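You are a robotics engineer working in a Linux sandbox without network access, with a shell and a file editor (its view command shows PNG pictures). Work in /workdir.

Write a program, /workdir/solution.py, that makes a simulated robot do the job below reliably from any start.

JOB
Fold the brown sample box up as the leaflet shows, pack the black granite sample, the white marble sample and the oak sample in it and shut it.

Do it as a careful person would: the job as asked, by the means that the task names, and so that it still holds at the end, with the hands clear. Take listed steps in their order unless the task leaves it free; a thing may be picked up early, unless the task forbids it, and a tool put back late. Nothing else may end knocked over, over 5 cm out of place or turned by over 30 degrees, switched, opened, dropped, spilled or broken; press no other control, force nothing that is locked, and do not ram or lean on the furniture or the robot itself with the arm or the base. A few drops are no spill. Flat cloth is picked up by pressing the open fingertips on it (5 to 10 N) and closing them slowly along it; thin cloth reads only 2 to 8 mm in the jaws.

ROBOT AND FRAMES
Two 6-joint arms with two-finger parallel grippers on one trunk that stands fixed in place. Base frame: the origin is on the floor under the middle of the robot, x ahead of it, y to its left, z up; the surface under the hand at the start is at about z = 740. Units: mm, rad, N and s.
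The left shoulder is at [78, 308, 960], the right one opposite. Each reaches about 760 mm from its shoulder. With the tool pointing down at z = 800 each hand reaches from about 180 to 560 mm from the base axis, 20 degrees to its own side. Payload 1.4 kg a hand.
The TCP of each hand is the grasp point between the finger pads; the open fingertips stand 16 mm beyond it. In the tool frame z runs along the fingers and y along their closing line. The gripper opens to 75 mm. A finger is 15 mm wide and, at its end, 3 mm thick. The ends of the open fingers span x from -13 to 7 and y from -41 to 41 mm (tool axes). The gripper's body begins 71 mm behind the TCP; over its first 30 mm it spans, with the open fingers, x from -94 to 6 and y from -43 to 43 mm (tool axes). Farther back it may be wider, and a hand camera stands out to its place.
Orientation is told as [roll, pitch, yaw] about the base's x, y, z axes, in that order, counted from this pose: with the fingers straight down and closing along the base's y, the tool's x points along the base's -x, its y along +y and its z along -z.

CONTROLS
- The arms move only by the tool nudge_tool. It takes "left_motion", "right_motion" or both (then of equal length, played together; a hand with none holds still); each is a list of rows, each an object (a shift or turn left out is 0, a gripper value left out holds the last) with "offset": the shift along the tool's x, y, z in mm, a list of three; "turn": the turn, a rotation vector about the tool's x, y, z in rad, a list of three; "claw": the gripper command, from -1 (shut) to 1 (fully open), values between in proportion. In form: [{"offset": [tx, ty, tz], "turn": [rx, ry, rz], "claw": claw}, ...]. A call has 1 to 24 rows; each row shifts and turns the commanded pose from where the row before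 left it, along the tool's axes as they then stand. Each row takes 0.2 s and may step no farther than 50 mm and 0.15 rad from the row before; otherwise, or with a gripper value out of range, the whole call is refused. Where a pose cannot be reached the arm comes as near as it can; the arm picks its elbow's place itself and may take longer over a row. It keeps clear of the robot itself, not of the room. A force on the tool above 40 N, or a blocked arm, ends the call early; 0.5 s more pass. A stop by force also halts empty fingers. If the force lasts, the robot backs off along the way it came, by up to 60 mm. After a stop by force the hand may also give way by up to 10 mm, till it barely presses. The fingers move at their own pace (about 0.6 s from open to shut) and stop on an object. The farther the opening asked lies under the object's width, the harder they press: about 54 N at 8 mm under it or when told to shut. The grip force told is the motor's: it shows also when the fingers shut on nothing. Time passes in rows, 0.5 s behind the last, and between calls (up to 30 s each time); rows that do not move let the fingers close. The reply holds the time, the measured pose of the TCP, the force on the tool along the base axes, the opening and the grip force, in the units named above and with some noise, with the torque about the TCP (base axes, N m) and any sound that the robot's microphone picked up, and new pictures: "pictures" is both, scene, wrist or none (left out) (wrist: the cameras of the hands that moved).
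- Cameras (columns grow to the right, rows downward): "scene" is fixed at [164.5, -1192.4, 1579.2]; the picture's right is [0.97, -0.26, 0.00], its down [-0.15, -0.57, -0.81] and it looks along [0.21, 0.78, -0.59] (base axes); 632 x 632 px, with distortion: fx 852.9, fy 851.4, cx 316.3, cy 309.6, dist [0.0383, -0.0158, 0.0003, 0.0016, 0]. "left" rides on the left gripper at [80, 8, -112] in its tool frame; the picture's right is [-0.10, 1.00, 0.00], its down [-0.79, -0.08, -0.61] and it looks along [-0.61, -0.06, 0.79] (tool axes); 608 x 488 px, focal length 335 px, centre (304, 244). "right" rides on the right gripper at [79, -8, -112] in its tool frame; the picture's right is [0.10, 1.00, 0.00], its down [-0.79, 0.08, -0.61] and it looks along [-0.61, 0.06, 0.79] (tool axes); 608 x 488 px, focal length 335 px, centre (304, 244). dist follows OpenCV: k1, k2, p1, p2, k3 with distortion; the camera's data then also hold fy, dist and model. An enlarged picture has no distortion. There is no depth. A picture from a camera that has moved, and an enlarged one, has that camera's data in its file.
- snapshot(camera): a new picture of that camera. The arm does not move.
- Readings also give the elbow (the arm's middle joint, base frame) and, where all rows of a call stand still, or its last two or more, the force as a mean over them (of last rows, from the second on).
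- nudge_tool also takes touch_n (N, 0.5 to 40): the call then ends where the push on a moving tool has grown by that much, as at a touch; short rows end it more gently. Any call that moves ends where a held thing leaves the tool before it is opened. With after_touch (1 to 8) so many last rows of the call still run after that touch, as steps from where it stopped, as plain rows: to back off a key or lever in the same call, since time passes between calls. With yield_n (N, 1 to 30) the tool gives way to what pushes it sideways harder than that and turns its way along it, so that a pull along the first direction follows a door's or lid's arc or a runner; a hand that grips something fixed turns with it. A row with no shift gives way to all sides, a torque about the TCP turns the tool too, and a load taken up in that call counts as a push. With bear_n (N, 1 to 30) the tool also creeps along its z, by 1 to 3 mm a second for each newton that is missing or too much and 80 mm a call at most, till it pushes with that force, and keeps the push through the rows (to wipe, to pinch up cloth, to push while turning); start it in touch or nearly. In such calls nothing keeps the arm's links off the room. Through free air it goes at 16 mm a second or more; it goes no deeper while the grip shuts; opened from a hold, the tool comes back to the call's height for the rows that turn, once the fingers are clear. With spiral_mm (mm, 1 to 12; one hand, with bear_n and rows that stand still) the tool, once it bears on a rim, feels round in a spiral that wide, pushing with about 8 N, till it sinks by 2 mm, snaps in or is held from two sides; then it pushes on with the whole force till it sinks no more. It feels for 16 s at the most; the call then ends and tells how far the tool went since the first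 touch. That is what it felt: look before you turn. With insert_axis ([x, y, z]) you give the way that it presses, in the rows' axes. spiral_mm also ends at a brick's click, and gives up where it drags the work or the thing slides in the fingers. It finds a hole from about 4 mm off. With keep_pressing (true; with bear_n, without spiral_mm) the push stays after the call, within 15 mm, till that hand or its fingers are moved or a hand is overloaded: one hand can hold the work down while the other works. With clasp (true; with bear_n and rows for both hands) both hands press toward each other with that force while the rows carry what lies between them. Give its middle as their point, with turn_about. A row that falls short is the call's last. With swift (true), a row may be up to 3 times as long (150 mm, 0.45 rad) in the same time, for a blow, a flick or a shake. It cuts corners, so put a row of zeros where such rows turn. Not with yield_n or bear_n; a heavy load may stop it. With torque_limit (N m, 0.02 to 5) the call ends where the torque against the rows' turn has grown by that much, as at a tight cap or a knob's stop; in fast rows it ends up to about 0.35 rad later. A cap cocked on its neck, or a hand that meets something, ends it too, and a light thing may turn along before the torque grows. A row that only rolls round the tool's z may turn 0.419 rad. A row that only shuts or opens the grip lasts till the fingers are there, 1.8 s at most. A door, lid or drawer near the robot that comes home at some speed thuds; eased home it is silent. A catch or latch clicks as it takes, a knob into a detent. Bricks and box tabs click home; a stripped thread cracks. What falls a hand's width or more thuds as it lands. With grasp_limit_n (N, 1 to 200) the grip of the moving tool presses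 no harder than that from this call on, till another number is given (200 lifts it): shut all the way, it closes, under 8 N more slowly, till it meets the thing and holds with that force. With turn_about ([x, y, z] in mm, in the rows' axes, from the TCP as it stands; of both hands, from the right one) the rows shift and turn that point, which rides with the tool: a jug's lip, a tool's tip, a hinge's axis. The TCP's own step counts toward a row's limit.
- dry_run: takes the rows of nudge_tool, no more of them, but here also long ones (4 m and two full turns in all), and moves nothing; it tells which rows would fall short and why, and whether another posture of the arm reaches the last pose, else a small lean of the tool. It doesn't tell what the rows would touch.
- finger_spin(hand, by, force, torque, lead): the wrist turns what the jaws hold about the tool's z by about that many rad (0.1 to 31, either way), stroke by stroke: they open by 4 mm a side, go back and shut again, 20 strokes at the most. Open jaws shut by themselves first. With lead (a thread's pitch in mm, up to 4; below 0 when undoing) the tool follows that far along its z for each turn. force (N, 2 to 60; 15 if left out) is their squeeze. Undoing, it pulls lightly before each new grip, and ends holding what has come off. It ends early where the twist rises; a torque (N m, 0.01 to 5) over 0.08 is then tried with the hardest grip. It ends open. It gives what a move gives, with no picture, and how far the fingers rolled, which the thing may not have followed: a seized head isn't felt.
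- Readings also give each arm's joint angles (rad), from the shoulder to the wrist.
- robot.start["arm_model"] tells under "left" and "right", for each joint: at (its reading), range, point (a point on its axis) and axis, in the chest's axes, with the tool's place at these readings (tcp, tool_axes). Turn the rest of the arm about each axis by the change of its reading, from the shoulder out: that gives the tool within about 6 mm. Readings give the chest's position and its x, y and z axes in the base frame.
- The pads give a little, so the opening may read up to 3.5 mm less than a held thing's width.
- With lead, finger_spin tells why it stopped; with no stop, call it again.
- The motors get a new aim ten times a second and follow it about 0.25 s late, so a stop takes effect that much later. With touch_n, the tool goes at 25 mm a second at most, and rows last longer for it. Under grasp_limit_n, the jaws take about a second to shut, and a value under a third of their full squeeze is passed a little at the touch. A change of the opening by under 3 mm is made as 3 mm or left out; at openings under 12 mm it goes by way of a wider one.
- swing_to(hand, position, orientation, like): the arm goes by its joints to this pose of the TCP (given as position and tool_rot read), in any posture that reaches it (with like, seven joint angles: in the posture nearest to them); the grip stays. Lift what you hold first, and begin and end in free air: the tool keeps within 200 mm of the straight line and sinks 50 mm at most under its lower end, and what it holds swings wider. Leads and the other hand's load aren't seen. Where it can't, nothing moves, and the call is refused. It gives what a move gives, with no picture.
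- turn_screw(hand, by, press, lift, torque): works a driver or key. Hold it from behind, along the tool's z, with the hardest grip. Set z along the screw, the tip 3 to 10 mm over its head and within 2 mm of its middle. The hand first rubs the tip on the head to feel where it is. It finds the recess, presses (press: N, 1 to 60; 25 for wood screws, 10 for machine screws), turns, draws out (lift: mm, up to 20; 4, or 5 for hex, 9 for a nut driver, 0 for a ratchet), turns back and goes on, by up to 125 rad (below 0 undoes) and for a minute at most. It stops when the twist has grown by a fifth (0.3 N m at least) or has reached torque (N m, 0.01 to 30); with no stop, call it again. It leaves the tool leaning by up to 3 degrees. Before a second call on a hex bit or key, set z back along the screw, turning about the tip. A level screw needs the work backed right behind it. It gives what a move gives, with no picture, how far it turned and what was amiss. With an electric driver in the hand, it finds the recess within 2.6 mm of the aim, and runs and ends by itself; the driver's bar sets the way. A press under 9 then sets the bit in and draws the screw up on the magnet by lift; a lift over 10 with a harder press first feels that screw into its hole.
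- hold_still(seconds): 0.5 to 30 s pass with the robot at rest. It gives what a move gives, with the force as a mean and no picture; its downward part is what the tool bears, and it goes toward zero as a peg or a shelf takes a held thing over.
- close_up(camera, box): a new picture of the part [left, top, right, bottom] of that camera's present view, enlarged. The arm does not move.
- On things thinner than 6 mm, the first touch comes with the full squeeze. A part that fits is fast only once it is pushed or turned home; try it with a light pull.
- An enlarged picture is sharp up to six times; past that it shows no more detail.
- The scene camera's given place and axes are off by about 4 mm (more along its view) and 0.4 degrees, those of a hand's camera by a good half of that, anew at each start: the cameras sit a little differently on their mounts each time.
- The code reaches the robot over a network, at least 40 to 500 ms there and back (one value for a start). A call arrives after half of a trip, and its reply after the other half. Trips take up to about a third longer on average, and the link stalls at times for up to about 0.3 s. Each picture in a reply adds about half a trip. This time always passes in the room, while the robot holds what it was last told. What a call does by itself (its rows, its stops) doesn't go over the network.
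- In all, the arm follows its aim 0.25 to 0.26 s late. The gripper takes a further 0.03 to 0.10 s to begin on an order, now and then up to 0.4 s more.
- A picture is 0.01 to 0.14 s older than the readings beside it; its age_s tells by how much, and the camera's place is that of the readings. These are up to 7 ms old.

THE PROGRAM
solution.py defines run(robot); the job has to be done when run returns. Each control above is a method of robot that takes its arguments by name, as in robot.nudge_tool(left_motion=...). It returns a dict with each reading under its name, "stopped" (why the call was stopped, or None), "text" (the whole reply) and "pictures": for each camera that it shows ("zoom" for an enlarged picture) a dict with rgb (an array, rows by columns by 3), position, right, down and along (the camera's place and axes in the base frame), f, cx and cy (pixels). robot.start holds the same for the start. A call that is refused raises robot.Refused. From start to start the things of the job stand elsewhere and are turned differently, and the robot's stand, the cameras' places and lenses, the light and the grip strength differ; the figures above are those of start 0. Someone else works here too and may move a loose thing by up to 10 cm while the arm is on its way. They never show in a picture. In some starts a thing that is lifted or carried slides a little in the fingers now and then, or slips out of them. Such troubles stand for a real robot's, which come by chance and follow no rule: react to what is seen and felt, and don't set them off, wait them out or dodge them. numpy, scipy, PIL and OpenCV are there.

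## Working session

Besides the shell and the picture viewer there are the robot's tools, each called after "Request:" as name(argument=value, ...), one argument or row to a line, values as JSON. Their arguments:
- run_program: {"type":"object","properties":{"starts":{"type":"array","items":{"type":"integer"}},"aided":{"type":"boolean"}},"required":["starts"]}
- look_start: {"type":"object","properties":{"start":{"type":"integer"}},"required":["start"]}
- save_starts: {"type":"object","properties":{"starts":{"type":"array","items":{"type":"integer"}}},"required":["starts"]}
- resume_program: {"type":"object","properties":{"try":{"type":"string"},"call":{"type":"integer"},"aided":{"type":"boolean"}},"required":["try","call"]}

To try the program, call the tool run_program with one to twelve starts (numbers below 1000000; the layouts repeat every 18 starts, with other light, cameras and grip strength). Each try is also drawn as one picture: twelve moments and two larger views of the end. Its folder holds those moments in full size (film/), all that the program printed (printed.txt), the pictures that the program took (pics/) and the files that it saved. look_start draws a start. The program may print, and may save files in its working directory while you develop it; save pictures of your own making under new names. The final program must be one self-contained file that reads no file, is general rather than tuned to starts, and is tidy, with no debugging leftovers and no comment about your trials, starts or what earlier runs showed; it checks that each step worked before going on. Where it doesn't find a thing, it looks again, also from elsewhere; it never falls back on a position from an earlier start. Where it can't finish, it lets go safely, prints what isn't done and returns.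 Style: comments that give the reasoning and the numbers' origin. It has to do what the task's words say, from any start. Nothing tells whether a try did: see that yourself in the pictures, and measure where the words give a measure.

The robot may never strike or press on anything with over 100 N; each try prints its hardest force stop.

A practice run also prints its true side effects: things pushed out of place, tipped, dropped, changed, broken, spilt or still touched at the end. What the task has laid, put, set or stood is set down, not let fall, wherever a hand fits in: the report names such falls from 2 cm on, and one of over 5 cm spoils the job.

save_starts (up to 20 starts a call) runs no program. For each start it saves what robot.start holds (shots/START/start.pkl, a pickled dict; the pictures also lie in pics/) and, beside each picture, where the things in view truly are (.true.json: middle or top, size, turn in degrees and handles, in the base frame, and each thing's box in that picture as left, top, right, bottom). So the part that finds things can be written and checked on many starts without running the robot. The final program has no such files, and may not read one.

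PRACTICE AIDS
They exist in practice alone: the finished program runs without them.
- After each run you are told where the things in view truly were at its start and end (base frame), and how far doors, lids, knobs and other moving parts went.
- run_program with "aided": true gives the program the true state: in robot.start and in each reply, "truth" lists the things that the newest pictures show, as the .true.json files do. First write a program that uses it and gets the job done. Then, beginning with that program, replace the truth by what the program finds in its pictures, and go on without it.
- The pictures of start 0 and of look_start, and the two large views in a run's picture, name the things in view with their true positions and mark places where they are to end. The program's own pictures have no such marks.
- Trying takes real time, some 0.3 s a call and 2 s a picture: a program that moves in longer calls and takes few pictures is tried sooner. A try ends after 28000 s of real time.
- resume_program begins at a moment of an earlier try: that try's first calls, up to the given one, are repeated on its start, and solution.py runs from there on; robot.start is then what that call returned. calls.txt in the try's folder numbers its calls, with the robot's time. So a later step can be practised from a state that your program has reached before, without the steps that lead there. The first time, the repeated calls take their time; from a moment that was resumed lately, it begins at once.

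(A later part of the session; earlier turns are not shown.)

```bash
cd /workdir && cat src/a_geo.py src/b_arm.py
```

```text
import math
import pickle
import re

import cv2
import numpy as np
from scipy.ndimage import map_coordinates
from scipy.optimize import least_squares
from scipy.spatial.transform import Rotation

np.set_printoptions(precision=1, suppress=True, linewidth=200)
A = np.array
DOWN = np.diag([-1.0, 1.0, -1.0])
HANDS = ("left", "right")
EX, EY, EZ = np.eye(3)


def rv(v):
    """Rotation matrix of a rotation vector."""
    x, y, z = v
    a = math.sqrt(x * x + y * y + z * z)
    if a < 1e-12:
        return np.eye(3)
    K = A([[0, -z, y], [z, 0, -x], [-y, x, 0]]) / a
    return np.eye(3) + math.sin(a) * K + (1 - math.cos(a)) * K @ K


def logr(R):
    """Rotation vector of a rotation matrix."""
    w = A([R[2, 1] - R[1, 2], R[0, 2] - R[2, 0], R[1, 0] - R[0, 1]]) / 2
    s, c = math.sqrt(w @ w), (R[0, 0] + R[1, 1] + R[2, 2] - 1) / 2
    if c < -0.99:
        return Rotation.from_matrix(R).as_rotvec()
    return w if s < 1e-9 else w * math.atan2(s, c) / s


def Rx(deg):
    return rv(EX * math.radians(deg))


def Ry(deg):
    return rv(EY * math.radians(deg))


def Rz(deg):
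    return rv(EZ * math.radians(deg))


def from_rpy(rpy):
    return Rotation.from_euler("xyz", rpy).as_matrix() @ DOWN


def to_rpy(R):
    return Rotation.from_matrix(R @ DOWN).as_euler("xyz")


def unit(v):
    return v / (np.linalg.norm(v, axis=-1, keepdims=True) + 1e-12)


def sind(deg):
    return math.sin(math.radians(deg))


def cosd(deg):
    return math.cos(math.radians(deg))


def cross(a, b):
    return a[..., [1, 2, 0]] * b[..., [2, 0, 1]] - a[..., [2, 0, 1]] * b[..., [1, 2, 0]]


def rots(axis, deg):
    return Rotation.from_rotvec(np.radians(deg)[..., None] * axis).as_matrix()


def pose_grid(*ranges):
    return np.stack(np.meshgrid(*ranges, indexing="ij"), -1).reshape(-1, len(ranges)).astype(float)


# ---------------------------------------------------------------- one arm
JOINTS = [0, 1, 3, 4, 5, 6]  # the third reading is a dummy
# Link lengths, from robot.start["arm_model"] turned to all-zero readings.
SHOULDER_OUT, SHOULDER_Z, UPPER, FORE, FORE_BEND, WRIST = 20.0, 960.0, 264.0, 252.24, 0.2402, 74.0
ROLL_OFFSET, HAND, TIP = 44.0, 182.3, 16.0
KP = A([80, 80, 80, 10, 10, 10.0])
STICK = np.radians([0.35, 0.5, 0.45, 0.8, 0.8, 0.75])
STICK_PER_NM = np.radians([0, 0.09, 0.09, 0.38, 0.2, 0])
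DROOP = np.radians([0, -0.1, 0, 0, 0, 0])
BACKLASH = np.radians([0.14, 0.05, 0.04, 0.06, 0.10, 0.09])
SAG = np.radians([0, 0.08, 0.1, 0.25, 0.3, 0.1])
MASS = A([1.5, 1.0, 0.45, 0.4, 0.8])
LINK_RADII = A([36.0] * 5 + [46] + [40] + [35] * 5 + [45] + [38, 36, 36])
HAND_BALLS = A([[-44, 0, -181, 34], [-44, 0, -151, 30], [-44, 0, -121, 30]]
               + [[x, y, -94, 13] for x in (-84, -45, -4) for y in (-31, 0, 31)]
               + [[5, 3, -133, 10], [30, 5, -132, 8], [55, 7, -131, 8], [84, 8, -133, 18]], float)
FINGER_BALLS = A([[0, 1, -4, 4], [-4, 2, -16, 8], [-12, 3, -36, 13], [-6, 8, -64, 13], [-36, 8, -60, 14], [-62, 9, -73, 11],
                  [-84, 9, -76, 10]], float)


def dot(a, b):
    return (a * b).sum(-1)


class Arm:
    """Kinematics; poses are those of the point midway between the fingertips. All of it takes stacks of poses."""

    def __init__(self, name, start):
        self.name, self.side = name, 1 if name == "left" else -1
        self.base = A([60.0, 300.0 * self.side, SHOULDER_Z])
        self.lim = A(start["arm_model"][name]["range"])[JOINTS]
        self.lim[2, 0] = 0.45
        cam = start["pictures"][name]
        R = from_rpy(start[name + "_tool_rot"])
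        self.cam_p = R.T @ (cam["position"] - A(start[name + "_position"])) - TIP * EZ
        U, _, V = np.linalg.svd(R.T @ np.c_[cam["right"], cam["down"], cam["along"]])
        self.cam_R = U @ V
        self.cal, self.cast = np.zeros(21), np.zeros(2)
        self.lag = np.zeros(6)
        self.q = A(start["arm_model"][name]["at"])[JOINTS]
        self.claw = 1.0
        self.read(start)
        self.resync()

    def resync(self):
        self.cmd, self.aim, self.way, self.flex = self.q.copy(), self.q.copy(), np.zeros(6), np.zeros(6)
        self.trim = np.zeros((2, 6))
        self.synced, self.push = False, None

    def chain(self, q):
        """Tip, tool axes, and each joint's point and axis."""
        s = -self.side
        q = [q[..., i, None] for i in range(6)]
        out = np.cos(s * q[0]) * EX + np.sin(s * q[0]) * EY
        ey = np.cos(s * q[0]) * EY - np.sin(s * q[0]) * EX

        def way(a):
            return out * np.sin(a) + EZ * np.cos(a)
        pitch = q[1] + q[2] + q[3]
        P1 = self.base + SHOULDER_OUT * out
        P2 = P1 + UPPER * way(q[1])
        P3 = P2 + FORE * way(q[1] + q[2] - FORE_BEND)
        P4 = P3 + WRIST * way(pitch)
        ex = way(pitch + math.pi / 2)
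        z = s * np.cos(q[4]) * ey + np.sin(q[4]) * way(pitch)
        x = ex * np.cos(q[5]) + s * cross(z, ex) * np.sin(q[5])
        return (P4 + ROLL_OFFSET * x + HAND * z, np.stack([x, cross(z, x), z], -1),
                np.stack([self.base + 0 * out, P1, P2, P3, P4, P4], -2), np.stack([s * EZ + 0 * out, ey, ey, ey, s * ex, s * z], -2))

    def fk(self, q):
        return self.chain(q)[:2]

    def jac(self, q):
        p, R, P, W = self.chain(q)
        return np.vstack([cross(W, p - P).T, W.T])

    def weight(self, q):
        """The torques (N m) of the links' weight."""
        p, R, P, W = self.chain(q)
        com = np.concatenate([(P[..., 1:5, :] + P[..., 2:6, :]) / 2, (p + R @ [-44, 0, -116])[..., None, :]], -2)
        above = np.triu(np.ones((6, 6)))[:, 1:] * MASS * 9.81e-3
        d = above @ com - above.sum(1)[:, None] * P
        return W[..., 1] * d[..., 0] - W[..., 0] * d[..., 1]

    def bend(self, q, cal=None):
        """What the true joint angles have over the read ones: offsets, and sag under the links' weight."""
        cal = self.cal if cal is None else cal
        return cal[:6] + SAG * self.weight(q) * (1 + cal[[12, 12, 13, 14, 14, 14]])

    def true(self, q=None, cal=None):
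        """The pose that the fingertips truly have at these readings, or now."""
        q = self.q + self.lag - self.flex if q is None else q
        cal = self.cal if cal is None else cal
        p, R = self.fk(q + self.bend(q, cal))
        stand = rv(cal[18:])
        return self.base + cal[15:18] + (p - self.base) @ stand.T, stand @ R

    def camera(self, p, R, cal=None):
        cal = self.cal if cal is None else cal
        return p + R @ (self.cam_p + cal[6:9]), R @ rv(cal[9:12]) @ self.cam_R

    def ik(self, p, R):
        """Joint readings that truly give this pose, and how far (rad) they keep from their limits."""
        s, stand = -self.side, rv(self.cal[18:])
        x, z = R[..., 0] @ stand, R[..., 2] @ stand
        w = (p - self.base - self.cal[15:18]) @ stand - ROLL_OFFSET * x - HAND * z
        az = np.arctan2(w[..., 1], w[..., 0])[..., None]
        out, ey = np.cos(az) * EX + np.sin(az) * EY, np.cos(az) * EY - np.sin(az) * EX
        pitch = np.arctan2(dot(z, out), z[..., 2]) % (2 * math.pi)
        ex = out * np.cos(pitch)[..., None] - EZ * np.sin(pitch)[..., None]
        r, h = dot(w, out) - SHOULDER_OUT - WRIST * np.sin(pitch), w[..., 2] - WRIST * np.cos(pitch)
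        c = (r * r + h * h - UPPER ** 2 - FORE ** 2) / (2 * UPPER * FORE)
        elbow = np.arccos(np.clip(c, -1, 1))
        q1 = np.arctan2(r, h) - np.arctan2(FORE * np.sin(elbow), UPPER + FORE * np.cos(elbow))
        q = np.stack([s * az[..., 0], q1, elbow + FORE_BEND, pitch - q1 - elbow - FORE_BEND,
                      np.arccos(np.clip(s * dot(z, ey), -1, 1)), np.arctan2(s * dot(cross(z, ex), x), dot(ex, x))], -1)
        q = q - self.bend(q - self.cal[:6])
        return q, np.minimum(q - self.lim[:, 0], self.lim[:, 1] - q).min(-1) - np.maximum(c - 1, 0)

    def balls(self, q, width):
        """The arm as spheres (centres, radii): links, wrist motors, gripper, camera, fingers."""
        p, R, P, W = self.chain(q + self.cal[:6])
        P = [P[..., i, None, :] for i in range(6)]
        fore, t = P[3] - P[2], np.linspace(0, 1, 7)[:, None]
        knee = P[3] - 245 / FORE * (fore * math.cos(FORE_BEND) + cross(W[..., 2, None, :], fore) * math.sin(FORE_BEND))
        motor = W[..., 4, None, :] * self.side
        finger = FINGER_BALLS + [0, width / 2, 0, 0]
        hand = np.vstack([HAND_BALLS * [1, self.side, 1, 1], finger, finger * [1, -1, 1, 1]])
        C = np.concatenate([P[1] + t[1:] * (P[2] - P[1]), knee + t * (P[3] - knee), (P[3] + P[4]) / 2 + 20 * motor,
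                            P[4] + 39 * motor, P[4] + 64 * motor, hand[:, :3] @ np.swapaxes(R, -1, -2) + p[..., None, :]], -2)
        return C, np.r_[LINK_RADII, hand[:, 3]]

    def read(self, reply):
        # The pose is told more finely than the joint angles, so it refines them.
        q = A(reply[self.name + "_joint angles"])[JOINTS]
        p, R = self.fk(q)
        told = from_rpy(reply[self.name + "_tool_rot"])
        w = A([1, 1, 1, 500, 500, 500.0]) / 0.25
        e = np.r_[A(reply[self.name + "_position"]) + TIP * told[:, 2] - p, logr(told @ R.T)] * w
        J = self.jac(q) * w[:, None]
        q = q + np.linalg.solve(J.T @ J + np.eye(6) / 0.001 ** 2, J.T @ e)
        self.lag = np.clip(self.lag - (q - self.q), -BACKLASH, BACKLASH)
        self.q = q
        self.width = reply[self.name + "_grip_width"]
        self.grip = reply[self.name + "_finger_force"]
        self.force = A(reply[self.name + "_wrist_force"])

    def tip(self):
        return self.true()[0]

    def load(self, q, push):
        """Joint torques (N m) with which the tip pushes so (N, and N mm)."""
        return np.zeros(6) if push is None else self.jac(q)[:len(push)].T @ push * 1e-3

    def command(self, q, push):
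        """Joint command that brings the joints to q against their friction while the tip pushes."""
        torque = self.load(q, push)
        flex = 0.4 * SAG * torque
        self.way = np.clip(self.way + (q + flex - self.aim - self.flex) / np.radians(0.06), -1, 1)
        self.aim, self.flex = q, flex
        stick = STICK + STICK_PER_NM * np.abs(torque - self.weight(q))
        trim = (self.trim[0] * (1 - self.way) + self.trim[1] * (1 + self.way)) / 2
        cmd = q + flex + self.way * stick + trim + DROOP + torque / KP
        return np.clip(cmd, self.lim[:, 0] - [0, 0, 0.12, 0, 0, 0] + 0.01, self.lim[:, 1] - 0.01)

    def learn(self):
        """At rest in free air: what a joint lacks of its aim it will lack again nearby, when it goes the same way."""
        lack = np.clip(self.aim - self.q, -0.015, 0.015)
        self.trim += np.outer([1, 1], lack) * np.where(np.outer([-1, 1], self.way) > -0.5, 1, 0.3)
        self.aim = self.aim - lack
```

```bash
cd /workdir && cat src/c_rig.py src/d_box.py
```

```text
# ---------------------------------------------------------------- both arms
TABLE = 740.0


def block(centre, half, R=np.eye(3)):
    return A(centre, float), A(half, float), R


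PLATE = block([-20, 0, 822], [194, 450, 42])  # what the arms stand on, as far out as dry_run keeps the hands from it


def claw_of(width):
    return width / 37.5 - 1


def other(h):
    return "left" if h == "right" else "right"


HEARD = []


class Failed(Exception):
    pass


class Rig:
    def __init__(self, robot):
        self.robot = robot
        self.arms = {h: Arm(h, robot.start) for h in HANDS}
        self.blocks = []
        self.rng = np.random.default_rng(0)
        self.calls = 0
        self.last = robot.start

    def call(self, name, **kw):
        self.calls += 1
        r = getattr(self.robot, name)(**kw)
        if "left_position" in r:
            for arm in self.arms.values():
                arm.read(r)
            self.last = r
            extra = [l[:250] for l in r["text"].split("\n") if not l.startswith(("t:", "left_", "right_", "chest", "left joints", "right joints"))]
            if extra:
                print("TEXT", self.calls, extra)
                if "click" in r["text"]: HEARD.append("click")
        return r

    def anchor(self, h):
        """Rows are relative to a commanded pose that is never told; swing_to sets it outright."""
        arm = self.arms[h]
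        q = arm.q.copy()
        p, R = arm.fk(q)
        try:
            self.call("swing_to", hand=h, position=(p - TIP * R[:, 2]).tolist(), orientation=to_rpy(R).tolist(),
                      like=np.insert(q, 2, 0).tolist())
        except self.robot.Refused:
            return
        arm.resync()
        arm.cmd, arm.synced = q, True

    def play(self, tracks, rest=1, holding=False, **kw):
        """tracks: hand -> list of (joints, claw, push), one a row. Tells whether all of it was played."""
        n = max(len(t) for t in tracks.values()) + rest
        tracks = {h: list(t) + [t[-1]] * (n - len(t)) for h, t in tracks.items()}
        cmds = {}
        for h, t in tracks.items():
            arm = self.arms[h]
            cmds[h] = A([arm.cmd] + [arm.command(q, f) for q, c, f in t])
            arm.cmd, arm.claw, arm.push = cmds[h][-1], *t[-1][1:]
        rows, step_of = {h: [] for h in tracks}, []
        for i in range(n):
            for parts in range(1, 99):
                new = {}
                for h, q in cmds.items():
                    p, R = self.arms[h].fk(np.linspace(q[i], q[i + 1], parts + 1))
                    p = p - TIP * R[..., 2]
                    new[h] = [{"offset": ((p[k + 1] - p[k]) @ R[k]).tolist(), "turn": logr(R[k].T @ R[k + 1]).tolist(),
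                               "claw": float(tracks[h][i][1])} for k in range(parts)]
                if all(np.linalg.norm(r["offset"]) < 48 and np.linalg.norm(r["turn"]) < 0.145 for rs in new.values() for r in rs):
                    break
            step_of += [i] * parts
            for h in tracks:
                rows[h] += new[h]
        size = math.ceil(len(step_of) / math.ceil(len(step_of) / 24))
        for i in range(0, len(step_of), size):
            r = self.call("nudge_tool", **{h + "_motion": rs[i:i + size] for h, rs in rows.items()}, **kw)
            if r["stopped"] or "out of reach" in r["text"]:
                pressing = {h: [(arm.aim, arm.claw, arm.push)] for h, arm in self.arms.items() if arm.push is not None}
                for arm in self.arms.values():
                    arm.resync()
                if "left the tool" not in r["text"]:
                    raise Failed("the move was cut short")
                if holding:
                    return False
                row = re.search(r"in row (\d+)", r["text"])
                k = step_of[min(i + (int(row[1]) - 1 if row else size), len(step_of) - 1)]
                return self.play(pressing | {h: t[k:] for h, t in tracks.items()}, rest=0, **kw)
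        return True

    def line(self, h, poses, step=8.0, claw=None, push=None):
        """Track that takes the fingertips in straight lines through poses [(tip, R), ...]."""
        arm = self.arms[h]
        p, R = arm.true(arm.aim)
        claw = arm.claw if claw is None else claw
        ps, Rs = [], []
        for p1, R1 in poses:
            w = logr(R1 @ R.T)
            n = max(1, math.ceil(max(np.linalg.norm(p1 - p), np.linalg.norm(w) * 200) / step - 0.01))
            ps += [p + (p1 - p) * k / n for k in range(1, n + 1)]
            Rs += [rv(w * k / n) @ R for k in range(1, n + 1)]
            p, R = A(p1, float), R1
        q, room = arm.ik(A(ps), A(Rs))
        if room.min() < 0:
            print("REACH", h, p, np.degrees(q[room.argmin()]))
        return [(qk, claw, push) for qk in np.clip(q, arm.lim[:, 0], arm.lim[:, 1])]

    def go(self, h, p, R, step=8.0, claw=None, push=None, **kw):
        return self.play({h: self.line(h, [(A(p, float), R)], step, claw, push)}, **kw)

    def gap(self, h, q, width, others=None, blocks=(), fingers=True, fixed=True):
        """Least distance from the arm at q to the other arm (at others: joints and width), the plate and the blocks."""
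        C, r = self.arms[h].balls(q, width)
        mate = self.arms[other(h)]
        out = np.full(C.shape[:-2], 999.0)
        for qo, wo in [(mate.aim, mate.width)] if others is None else others:
            Co, ro = mate.balls(qo, wo)
            d2 = dot(C, C)[..., None] + dot(Co, Co)[..., None, :] - 2 * C @ np.swapaxes(Co, -1, -2)
            out = np.minimum(out, (np.sqrt(np.maximum(d2, 0)) - r[:, None] - ro).min((-1, -2)) - 20)
        n = None if fingers else -2 * len(FINGER_BALLS)
        if fixed:
            shoulder = np.maximum(np.abs(C[..., 13:, :] - self.arms[h].base + 35 * EZ) - 45 * EZ, 0)
            out = np.minimum(out, (np.sqrt(dot(shoulder, shoulder)) - r[13:]).min(-1) - 75)
        for k, (centre, half, R) in enumerate([PLATE, *self.blocks, *blocks] if fixed else []):
            part = slice(6, n if k > len(self.blocks) else None)
            d = np.maximum(np.abs((C[..., part, :] - centre) @ R) - half, 0)
            out = np.minimum(out, (np.sqrt(dot(d, d)) - r[part]).min(-1))
        return out

    def route(self, h, goal, width, blocks=()):
        """Joint path to goal that keeps 12 mm clear, or as clear as its ends: straight, or by random via points."""
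        arm = self.arms[h]
        start = arm.aim
        blocks = [block([0, 0, TABLE - 20], [2000, 2000, 45]), *blocks]
        need = min(12, self.gap(h, A([start, goal]), width, blocks=blocks).min() - 2)

        def free(a, b):
            t = np.linspace(0, 1, 24)[:, None, None]
            return self.gap(h, a + t * (b - a), width, blocks=blocks).min(0) >= need
        if free(start[None], goal[None])[0]:
            return [goal]
        pace = A([400, 400, 400, 200, 200, 100])
        for spread in (0.2, 0.35, 0.5, 0.7):
            t = self.rng.uniform(0, 1, (60, 1))
            via = np.clip(start + t * (goal - start) + self.rng.normal(0, spread, (60, 6)), arm.lim[:, 0] + 0.1, arm.lim[:, 1] - 0.1)
            first, second = via[free(start[None], via)], via[free(via, goal[None])]
            options = [[a, goal] for a in first if (a == second).all(1).any()]
            if not options and len(second):
                options = [[a, b, goal] for a in first[:12] for b in second[free(a[None], second)]]
            if options:
                return min(options, key=lambda o: np.linalg.norm(np.diff([start] + o, axis=0) * pace, axis=1).sum())
        raise Failed("no free way for the %s arm" % h)

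    def travel(self, h, goal, claw=None, blocks=(), rest=1):
        arm = self.arms[h]
        claw = arm.claw if claw is None else claw
        if not arm.synced:
            self.anchor(h)
        track, q = [], arm.aim
        arm.trim *= 0.5
        for q1 in self.route(h, goal, max(arm.width, (claw + 1) * 37.5), blocks):
            n = max(1, math.ceil((np.abs(q1 - q) * [400, 400, 400, 300, 250, 250]).max() / 35))
            track += [(qk, claw, None) for qk in np.linspace(q, q1, n + 1)[1:]]
            q = q1
        return self.play({h: track}, rest=rest)

    def error(self, h):
        arm = self.arms[h]
        return arm.tip() - arm.true(arm.aim)[0]


# ---------------------------------------------------------------- the box
# Box frame: origin on the table under the middle of the base, y toward the front wall, x away from the robot.
CARD = 3.0
SHAPES = {  # name: parent, middle of the crease, way out from it, outline; all as they lie in the flat blank
    "base": (None, (0, 0), (0, 1), [(-91.5, -81.5), (91.5, -81.5), (91.5, 81.5), (-91.5, 81.5)]),
    "front": ("base", (0, 81.5), (0, 1), [(-92.5, 81.5), (92.5, 81.5), (92.5, 128.5), (-92.5, 128.5)]),
    "top": ("front", (0, 128.5), (0, 1), [(-88.2, 128.5), (88.2, 128.5), (88.2, 135.5), (-88.2, 135.5)]),
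    "inner": ("top", (0, 135.5), (0, 1), [(-88.2, 135.5), (88.2, 135.5), (85.4, 181.3), (-85.4, 181.3)]),
    "back": ("base", (0, -81.5), (0, -1), [(-91, -128.5), (91, -128.5), (91, -81.5), (-91, -81.5)]),
    "lid": ("back", (0, -128.5), (0, -1), [(-86.8, -281.8), (86.8, -281.8), (86.8, -128.5), (-86.8, -128.5)]),
    "flap": ("lid", (0, -281.8), (0, -1), [(-70, -319.6), (70, -319.6), (81.5, -281.8), (-81.5, -281.8)]),
    "far side": ("base", (91.5, 0), (1, 0), [(91.5, -78.5), (138, -78.5), (138, 78.5), (91.5, 78.5)]),
    "far front ear": ("far side", (115, 78), (0, 1), [(94.6, 78), (136, 78), (136, 119), (126, 138.8), (94.6, 138.8)]),
    "far back ear": ("far side", (115, -78), (0, -1), [(94.6, -131.5), (126, -131.5), (136, -112.5), (136, -78), (94.6, -78)]),
    "far wing": ("lid", (86.5, -205), (1, 0), [(86.5, -275), (125, -259.8), (125, -177.3), (119.3, -165.6), (110.3, -150.5),
                                               (102, -140.5), (93.3, -135.2), (86.5, -135)]),
}
for _name, (_parent, _at, _out, _outline) in list(SHAPES.items()):
    if "far" in _name:
        SHAPES[_name.replace("far", "near")] = (_parent.replace("far", "near"), (-_at[0], _at[1]), (-_out[0], _out[1]),
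                                                [(-x, y) for x, y in _outline[::-1]])


class Panel:
    """A panel's own axes: u out from its crease, v along the crease, w the way it folds (the face inside the box)."""

    def __init__(self, name):
        self.parent, at, out, outline = SHAPES[name]
        self.at = A([*at, CARD / 2])
        self.axes = np.c_[A([*out, 0.0]), A([-out[1], out[0], 0.0]), EZ]
        self.outline = (A(outline) - at) @ self.axes[:2, :2]
        self.lo, self.hi = self.outline.min(0), self.outline.max(0)
        self.length = self.hi[0]


PANELS = {name: Panel(name) for name in SHAPES}
NAMES = list(PANELS)


class Box:
    """Where the box stands (x, y, turn in degrees) and how far each crease is folded."""

    def __init__(self, pose, angles=None):
        self.pose = A(pose, float)
        self.angles = {name: 0.0 for name in PANELS} | (angles or {})
        self.o, self.R = A([pose[0], pose[1], TABLE]), Rz(pose[2])
        self.frames = {}
        for name, panel in PANELS.items():
            if panel.parent:
                o, R = self.frames[panel.parent]
                parent = PANELS[panel.parent]
                o, R = o + R @ ((panel.at - parent.at) @ parent.axes), R @ parent.axes.T
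            else:
                o, R = self.o + panel.at, self.R
            self.frames[name] = o, R @ panel.axes @ Ry(-self.angles[name])
        self.origins, self.axes = (A(part) for part in zip(*self.frames.values()))

    def folded(self, angles):
        return Box(self.pose, self.angles | angles)

    def at(self, x, y, z=0.0):
        return self.o + self.R @ [x, y, z]

    def on(self, name, u, v=0.0, w=0.0):
        o, R = self.frames[name]
        return o + R @ [u, v, w]

    def blocks(self, without=()):
        """The panels that stand up from the table."""
        out = []
        for name, panel in PANELS.items():
            if name not in without and self.on(name, panel.length)[2] > TABLE + 8:
                out.append(block(self.on(name, *(panel.lo + panel.hi) / 2), [*(panel.hi - panel.lo) / 2, CARD / 2], self.frames[name][1]))
        return out
```

```bash
cd /workdir && cat src/e_vis.py src/f_survey.py
```

```text
# ---------------------------------------------------------------- pictures
# Corners of a finger, from the middle of its tip's inner edge, and the gripper's body in the right hand's picture.
FINGER_HULL = A([(6.5, 0, 0), (6.5, 3, 0), (-6.2, 0, 0), (-93, 0, -67), (6.5, 0, -87), (6.5, 22, -65), (6.5, 26, -90)])
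BODY_IN_PICTURE = A([(15, 372), (285, 358), (295, 400), (500, 400), (500, 488), (15, 488)])
PLATE_POINTS = pose_grid(range(-156, 165, 20), range(-420, 421, 20), (800, 850))
CARD_OVER_TABLE = 0.565  # in log(red / blue); a camera's colour cast shifts both alike


class View:
    """A picture from a hand's camera, and where that camera stood."""

    def __init__(self, rig, h):
        picture = rig.call("snapshot", camera=h)["pictures"][h]
        self.arm, self.mate = rig.arms[h], rig.arms[other(h)]
        self.rgb, self.f, self.centre = picture["rgb"], picture["f"], A([picture["cx"], picture["cy"]])
        self.q, self.width = self.arm.q + self.arm.lag, self.arm.width
        self.mate_q, self.mate_width = self.mate.q, self.mate.width
        self.place()

    def place(self):
        """Place the camera by the arm's calibration as it now is, and mark what the robot itself hides."""
        self.tip, R = self.arm.true(self.q)
        self.p, self.R = self.arm.camera(self.tip, R)
        hidden = np.zeros(self.rgb.shape[:2], np.uint8)
        cv2.fillPoly(hidden, [BODY_IN_PICTURE if self.arm.side < 0 else BODY_IN_PICTURE * [-1, 1] + [608, 0]], 1)
        for side in (1, -1):
            corners = self.project(self.tip + ((FINGER_HULL + [0, self.width / 2, 0]) * [1, side, 1]) @ R.T)
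            cv2.fillConvexPoly(hidden, cv2.convexHull(corners.astype(np.int32)), 1)
        for centre, radius in zip(*self.mate.balls(self.mate_q, self.mate_width)):
            depth = (centre - self.p) @ self.R[:, 2]
            if depth > 30:
                cv2.circle(hidden, self.project(centre).astype(int), int((radius + 5) * self.f / depth), 1, -1)
        ahead = PLATE_POINTS[(PLATE_POINTS - self.p) @ self.R[:, 2] > 10]
        if len(ahead):
            cv2.fillConvexPoly(hidden, cv2.convexHull(self.project(ahead).astype(np.int32)), 1)
        self.open = 1 - cv2.dilate(hidden, np.ones((13, 13), np.uint8))
        colour = cv2.GaussianBlur(self.rgb.astype(np.float32), (0, 0), 0.7) + 8
        red, green, blue = np.moveaxis(colour, -1, 0)
        # In strong light the red channel is full before the others; card and table both have green^2 = 1.12 red blue.
        red = np.where(red > 256, np.maximum(red, green * green / blue / 1.12), red)
        self.light = green
        self.warmth = np.log(red / blue) - self.arm.cast[0]
        self.green = cv2.GaussianBlur(np.log(green * green / red / blue), (0, 0), 2) - self.arm.cast[1]
        self.brown = red - blue * math.exp(self.arm.cast[0])
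        self.card = np.clip((self.warmth - CARD_OVER_TABLE / 2) / 0.12, -1, 1) * self.open
        self.table = (np.abs(self.warmth) < 0.25) & (self.green > -0.045) & (self.open > 0)

    def project(self, P):
        d = (P - self.p) @ self.R
        return self.centre + self.f * d[..., :2] / np.maximum(d[..., 2:], 1e-3)

    def at(self, field, P):
        """A field's pixels at points of the room; 0 outside the picture."""
        u, v = np.moveaxis(np.clip(self.project(P), -1, 2000).astype(int), -1, 0)
        inside = (u > 0) & (v > 0) & (u < field.shape[1]) & (v < field.shape[0])
        return field[v * inside, u * inside] * inside.reshape(inside.shape + (1,) * (field.ndim - 2))

    def move(self, shift, turn):
        self.p, self.R = self.tip + shift + rv(turn) @ (self.p - self.tip), rv(turn) @ self.R


def placed(poses, P):
    """Points of a thing at the origin, for each of a stack of poses (x, y, degrees)."""
    flat = P.reshape(-1, 3) @ np.swapaxes(rots(EZ, poses[:, 2]), 1, 2) + (poses * [1, 1, 0])[:, None]
    return flat.reshape(len(poses), *P.shape)


def search(parts, poses, step, size):
    """The pose at which outlines best part a colour from its surroundings, from coarse to fine, and its score.

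    parts: (view, field that is +1 on the colour and -1 off it, outline points, their outward normals).
    """
    while True:
        score = 0
        for view, field, P, N in parts:
            k = max(1, int(step / 6))
            points = np.vstack([P[::k] - step * N[::k], P[::k] + step * N[::k]])
            signs = np.repeat([k, -k], len(points) // 2)
            score = score + np.concatenate([view.at(field, placed(some, points)) @ signs
                                            for some in np.array_split(poses, 1 + len(poses) // 1000)])
        if step < 4:
            return poses[score.argmax()], score.max()
        step /= 2
        near = pose_grid(*[(-1, 0, 1)] * 3) * [step, step, math.degrees(step / size)]
        poses = np.unique((poses[np.argsort(-score)[:int(4 * step)], None] + near).reshape(-1, 3).round(3), axis=0)


# ---------------------------------------------------------------- seeing the box
def edge_points():
    """Every 6 mm round each panel: the panel, the panel whose crease this is (0 at a cut edge), place, outward normal."""
    rows = []
    for k, (name, panel) in enumerate(PANELS.items()):
        creases = [(j, p) for j, p in enumerate(PANELS.values()) if p.parent == name or (j == k and p.parent)]
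        for a, b in zip(panel.outline, np.roll(panel.outline, -1, 0)):
            length, t = np.linalg.norm(b - a), unit(b - a)
            n = A([t[1], -t[0]]) * np.sign(A([t[1], -t[0]]) @ (a - panel.outline.mean(0)))
            for s in np.linspace(3, length - 3, max(1, int(length / 6))):
                u, v = a + s * t
                crease = 0
                for j, p in creases:
                    uj, vj, _ = (panel.at + panel.axes @ [u, v, 0] - p.at) @ p.axes
                    if abs(uj) < 0.8 and p.lo[1] < vj < p.hi[1]:
                        crease = j
                tab = name == "inner" and n[0] > 0.9 and 33.5 < abs(v) < 67
                rows.append((k, crease, u + 3.2 * tab, v, 0, *n, 0))
    rows = A(rows)
    return rows[:, 0].astype(int), rows[:, 1].astype(int), rows[:, 2:5], rows[:, 5:]


def half_planes(outline):
    hull = cv2.convexHull(outline.astype(np.float32))[:, 0].astype(float)
    t = unit(np.roll(hull, -1, 0) - hull)
    n = np.c_[t[:, 1], -t[:, 0]]
    n *= np.sign(dot(n, hull - hull.mean(0)))[:, None]
    return np.resize(np.c_[n, -dot(n, hull)], (8, 3))


def lineage(name):
    return [name] + lineage(PANELS[name].parent) if PANELS[name].parent else []


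EDGE_PANEL, EDGE_CREASE, EDGE_AT, EDGE_OUT = edge_points()
BOUNDS = A([half_planes(panel.outline) for panel in PANELS.values()])
MOVES_WITH = A([[crease in lineage(name) for crease in NAMES] for name in NAMES])


def first_hit(box, eye, P, own):
    """How far along the rays from the eye to P (1 at P) a panel other than their own is met; inf if none is."""
    e = np.einsum("kij,ki->kj", box.axes, eye - box.origins)[:, None]
    d = (P - eye) @ box.axes
    t = -e[..., 2] / (d[..., 2] + 1e-9)
    hit = e + t[..., None] * d
    hit[..., 2] = 1
    inside = ((hit @ np.swapaxes(BOUNDS, 1, 2)).max(-1) < 0.5) & (t > 0)
    inside[own, np.arange(len(P))] = False
    return np.where(inside, t, np.inf).min(0)


class Edges:
    """The edge points of some panels (a mask) as a view should show them."""

    def __init__(self, view, box, panels=np.full(len(NAMES), True)):
        i = np.nonzero(panels[EDGE_PANEL])[0]
        self.view, self.panel = view, EDGE_PANEL[i]
        axes = box.axes[self.panel]
        middle = box.origins[self.panel] + np.einsum("nij,nj->ni", axes, EDGE_AT[i])
        self.N, normal, ray = np.einsum("nij,nj->ni", axes, EDGE_OUT[i]), axes[..., 2], middle - view.p
        aside = unit(cross(cross(normal, self.N), ray))
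        aside *= np.sign(dot(aside, self.N))[:, None]
        self.backed = first_hit(box, view.p, middle + 5 * aside, self.panel) < np.inf
        # Against the table the brown ends with the face that is turned to the camera, for a cut edge is dark.
        dark_line = self.backed & (dot(self.N, ray) < 0)
        self.P = middle - (CARD / 2 * np.sign(dot(normal, ray)) * ~dark_line)[:, None] * normal
        self.uv = view.project(self.P)
        self.n = unit(view.project(self.P + aside) - self.uv)
        self.on_card = np.maximum(view.at(view.card, self.P - 3 * self.N), view.at(view.card, self.P - 3 * self.N - 3 * aside))
        covered = first_hit(box, view.p, self.P - aside, self.panel) < 1 - 4 / np.linalg.norm(ray, axis=1)
        crease = EDGE_CREASE[i] > 0
        self.seen = ~covered & ~(crease & self.backed) & (view.at(view.open, self.P + 3 * aside) > 0) & (view.at(view.open, self.P - 3 * aside) > 0)

    def match(self, reach):
        """For the seen points: the strongest step in brown within reach (pixels), and how far out it lies."""
        uv, n, view = self.uv[self.seen], self.n[self.seen], self.view
        s = np.arange(-reach - 1, reach + 1.01, 0.5)
        q = (uv[:, None] + s[:, None] * n[:, None] - 0.5)[..., ::-1].transpose(2, 0, 1)
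        value = map_coordinates(view.brown, q, order=1, mode="nearest")
        step, s = (value[:, :-4] - value[:, 4:]) / (value.max(1, keepdims=True).clip(0) + 25), s[2:-2]
        step = np.where(self.backed[self.seen, None], np.abs(step), step) * map_coordinates(view.open, q, order=0)[:, 2:-2]
        step *= 1 - 0.3 * (s / reach) ** 2
        best = step.max(1)
        w = np.maximum(0, step - 0.6 * best[:, None]) * (np.abs(s - s[step.argmax(1)][:, None]) < 2)
        return best, dot(w, s) / (w.sum(1) + 1e-9)

    def support(self, reach=2.5):
        """For each point: up to 1 where the picture shows the edge, below 0 where it doesn't or shows no card."""
        out = 2.0 * np.minimum(self.on_card, 0)
        out[self.seen] += np.clip(self.match(reach)[0] / 0.08 - 1, -1, 1)
        return out


def refine(views, box, spread, slack, reaches=(6, 4, 3, 2.5, 2.5)):
    """Fit the box to the pictures' edges (Gauss-Newton). Gives the box and the information matrix of the pictures.

    spread: how far its pose and its angles may be off; slack: how far each camera may be. The cameras stay where it puts them.
    """
    prior = np.concatenate([spread, *slack]) ** -2.0
    x, n = np.zeros(len(prior)), len(spread)
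    start = np.r_[box.pose, list(box.angles.values())]
    for reach in reaches:
        H, g = np.zeros((len(x), len(x))), -prior * x
        for k, view in enumerate(views):
            e = Edges(view, box)
            strength, off = e.match(reach)
            P, uv, normal = e.P[e.seen], e.uv[e.seen], e.n[e.seen]
            depth = (P - view.p) @ view.R[:, 2]
            G = np.c_[normal * view.f, -dot(normal, uv - view.centre)] @ view.R.T / depth[:, None]
            J = np.zeros((len(P), len(x)))
            J[:, :2], J[:, 2] = G[:, :2], np.radians(cross(P - box.o, G)[:, 2])
            J[:, 3:n] = np.radians(dot(cross(P[:, None] - box.origins, G[:, None]), -box.axes[..., 1])) * MOVES_WITH[e.panel[e.seen]]
            J[:, n + 6 * k:n + 6 * k + 6] = -np.c_[G, cross(P - view.tip, G)]
            noise = np.where(e.backed[e.seen], 3.0, 1.0)
            w = (strength > 0.07) / (noise ** 2 + (off / max(0.6, reach / 4)) ** 2)
            H, g = H + (J.T * w) @ J, g + J.T @ (w * off)
        step = np.linalg.solve(H + np.diag(prior), g)
        x += step
        box = Box((start + x[:n])[:3], dict(zip(NAMES, (start + x[:n])[3:])))
        for k, view in enumerate(views):
            view.move(*step[n + 6 * k:n + 6 * k + 6].reshape(2, 3))
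    return box, H


def viewpoints(rig, h, target, distances, blocks, steepest=45, n=2500):
    """Postures from which a hand's camera has the target in the part of its picture that the fingers leave free."""
    arm, rng = rig.arms[h], rig.rng
    ray = A([-sind(20), 0, cosd(20)])
    R = rots(EZ, rng.uniform(0, 360, n)) @ rots(EY, steepest * rng.uniform(0, 1, n) ** 0.5) @ rots(EZ, rng.uniform(0, 360, n)) @ DOWN @ Ry(20)
    eye = target - rng.uniform(*distances, (n, 1)) * (R @ ray)
    tip = eye - R @ arm.cam_p
    q, room = arm.ik(tip, R)
    q = q[(room > 0.1) & (tip[:, 2] > TABLE + 70)]
    return q[rig.gap(h, q, 75, (), [block([0, 0, TABLE], [2000, 2000, 30]), *blocks]) > 25]


# ---------------------------------------------------------------- the first look round
def rest_pose(rig, h):
    arm = rig.arms[h]
    return arm.ik(A([270, 380 * arm.side, 900.0]), Rz(20 * arm.side) @ DOWN)[0]


def park(rig, h, blocks):
    withdraw(rig, h)
    rig.travel(h, rest_pose(rig, h), blocks=blocks, rest=0)


def move_to(rig, h, q, claw, blocks, rest=1):
    """Take an arm to a posture; the other arm makes room first if it is in the way."""
    withdraw(rig, h)
    if rig.gap(h, np.linspace(rig.arms[h].aim, q, 9)[2:], 75, fixed=False).min() < 15:
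        if np.abs(rig.arms[other(h)].aim - rest_pose(rig, other(h))).max() > 0.1:
            park(rig, other(h), blocks)
    rig.travel(h, q, claw, blocks, rest)


def look_from(rig, h, q, blocks=()):
    move_to(rig, h, q, 1.0, blocks, rest=2)
    return View(rig, h)


def high_views(rig, h):
    arm, views = rig.arms[h], []
    for inward, pitch in ((0, 0), (45, 0), (40, 28), (0, 28)):
        turn = Rz(-arm.side * inward - 8 * (h == "right"))
        q, room = arm.ik(arm.base + turn @ [255 + pitch, 0, 0] + np.arange(30, -60, -5)[:, None] * EZ, turn @ Ry(-pitch) @ DOWN)
        views.append(look_from(rig, h, q[np.argmax(room > 0.05)]))
    return views


def close_views(rig, h, box, taken):
    """Pictures of the blank from postures that differ as much as they can from one another."""
    views = []
    beyond = [block([footprint(box)[:, 0].max() + 510, 0, TABLE], [500, 2000, 270])]
    for y in (60, -40, -200, 60, -120, 0):
        q = viewpoints(rig, h, box.at(0, y), (230, 340), beyond)
        if len(q):
            apart = np.linalg.norm((q[:, None] - A([view.q for view in taken + views])) * [1, 1, 1, 1, 1.5, 0.6], axis=2).min(1)
            views.append(look_from(rig, h, q[np.argsort(apart)[len(q) * 9 // 10]], beyond))
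    return views


def colour_cast(views):
    """The table's warmth and green in one camera: it makes the lower of two peaks as far apart as table and card."""
    warmth, green = np.hstack([A([v.warmth, v.green])[:, (v.open > 0) & (v.light > 90)] for v in views])
    count = cv2.GaussianBlur(np.histogram(warmth, 200, (-0.5, 1.5))[0].astype(float), (1, 0), 0, sigmaY=3)[:, 0]
    apart = round(100 * CARD_OVER_TABLE)
    table = (count[:-apart] * count[apart:]).argmax() / 100 - 0.495
    return A([table, np.percentile(green[np.abs(warmth - table) < 0.15], 70)])


def fingertips(views):
    """Where the open fingers' tips are (tool axes) and where they show: the fingers are what never looks brown."""
    brown, view, found = np.max([v.brown for v in views], axis=0), views[0], []
    R = view.arm.true(view.q)[1]
    for side in (1, -1):
        tip = A([4.8, side * (view.width / 2 + 2), 0])
        u, v = view.project(view.tip + R @ tip).astype(int)
        window = brown[v - 25:v + 30, u - 40:u + 40]
        if np.median(window) > 40:
            finger = window < 0.55 * np.median(window)
            labels = cv2.connectedComponents(finger.astype(np.uint8))[1]
            rows, columns = np.nonzero(labels == np.bincount(labels[finger], minlength=1).argmax())
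            if rows.min() > 0:
                found.append((tip, A([u - 39.5 + columns[rows < rows.min() + 3].mean(), v - 25 + rows.min()])))
    return found


FLAT = np.r_[np.full(3, 1e-3), np.full(len(NAMES), 1e-3)]


def outline_parts(views, box, panels=np.full(len(NAMES), True)):
    """The box's outline against the table, in its own frame, for search()."""
    parts = []
    for view in views:
        e = Edges(view, box, panels)
        parts.append((view, view.card, (e.P[~e.backed] - box.o) @ box.R + TABLE * EZ, e.N[~e.backed] @ box.R))
    return parts


def locate_camera(view, box, rough):
    """Move a view's camera to where the flat blank puts it. Gives how many edge points fit (0 if too few) and the information matrix."""
    if rough:
        poses = box.pose + pose_grid(range(-48, 49, 12), range(-48, 49, 12), range(-9, 10, 3))
        seen = Box(search(outline_parts([view], box), poses, 12, 200)[0])
        turn = math.radians(box.pose[2] - seen.pose[2]) * EZ
        view.move(box.o + rv(turn) @ (view.tip - seen.o) - view.tip, turn)
        refine([view], box, FLAT, [np.r_[15, 15, 15, 0.05, 0.05, 0.05]], (20, 14, 10))
    H = refine([view], box, FLAT, [np.r_[8, 8, 8, 0.03, 0.03, 0.03]], (7, 5, 3, 2.5, 2.5))[1]
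    e = Edges(view, box)
    hits = e.support(1.5)[e.seen & ~e.backed] > 0
    return hits.sum() * (hits.sum() > (70 if rough else 40) and hits.mean() > 0.8), H[-6:, -6:]


def find_blank(views):
    """The blank's pose. From afar it looks much the same end for end, so both ways round are fitted closely."""
    parts = outline_parts(views, Box([400, 0, 0]))
    first = search(parts, pose_grid(range(150, 701, 30), range(-500, 501, 30), range(-180, 180, 10)), 28, 200)[0]
    reverse = np.r_[Box(first).at(0, -135)[:2], first[2] - 180 * np.sign(first[2] + 1e-3)]
    second = search(parts, reverse + pose_grid(range(-60, 61, 15), range(-60, 61, 15), range(-10, 11, 5)), 14, 200)[0]
    fits = []
    for pose in (first, second):
        fits.append(sum(locate_camera(view, Box(pose), True)[0] for view in views))
        for view in views:
            view.place()
    print(fits)
    return Box((first, second)[np.argmax(fits)]) if max(fits) else None


CAL_SIGMA = np.r_[np.radians([0.7, 1, 1, 2.2, 2, 2]), 2.3, 2.3, 2.3, np.radians([0.25] * 3), 0.5, 0.7, 0.7, 2.7, 2.7, 2.7, np.radians([0.45] * 3)]


def calibrate(rig, views, box, rough):
    """Fit both arms' joint offsets, sag and camera mounts, and the blank's pose, to where the blank puts the cameras."""
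    tips = {h: fingertips([v for v in views if v.arm.name == h]) for h in HANDS}
    shots = []
    for view in views:
        fitting, H = locate_camera(view, box, rough)
        if fitting:
            scatter = np.linalg.inv(H + 1e-6 * np.eye(6)) + np.diag([0.6] * 3 + [0.002] * 3) ** 2
            shots.append((view, np.linalg.cholesky(np.linalg.inv(scatter)).T))

    def misfit(x):
        cal, turn = dict(zip(HANDS, x[:-3].reshape(2, -1))), Rz(x[-1])
        out = []
        for view, weight in shots:
            arm = view.arm
            p, R = arm.camera(*arm.true(view.q, cal[arm.name]), cal[arm.name])
            p, R = (p - box.o - [*x[-3:-1], 0]) @ turn + box.o, turn.T @ R @ view.R.T
            out.append(weight @ np.r_[p + R @ (view.tip - view.p) - view.tip, logr(R)])
        for h in HANDS:
            p, R = rig.arms[h].camera(np.zeros(3), np.eye(3), cal[h])
            for tip, pixel in tips[h]:
                d = (tip - p) @ R
                out.append((views[0].centre + views[0].f * d[:2] / d[2] - pixel) / 1.2)
        return np.concatenate(out + [x[:-3] / np.tile(CAL_SIGMA, 2), x[-3:] / 50])
    fit = least_squares(misfit, np.r_[rig.arms["left"].cal, rig.arms["right"].cal, 0, 0, 0], loss="soft_l1", f_scale=2.0, x_scale=np.r_[CAL_SIGMA, CAL_SIGMA, 1, 1, 1], ftol=1e-4)
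    rig.arms["left"].cal, rig.arms["right"].cal = fit.x[:-3].reshape(2, -1)
    for view in views:
        view.place()
    print(len(shots), fit.fun[:6*len(shots)].reshape(-1,6).std(0), np.abs(fit.fun[:6*len(shots)]).max().round(1), fit.fun[6*len(shots):-45])
    return Box(box.pose + fit.x[-3:])
```

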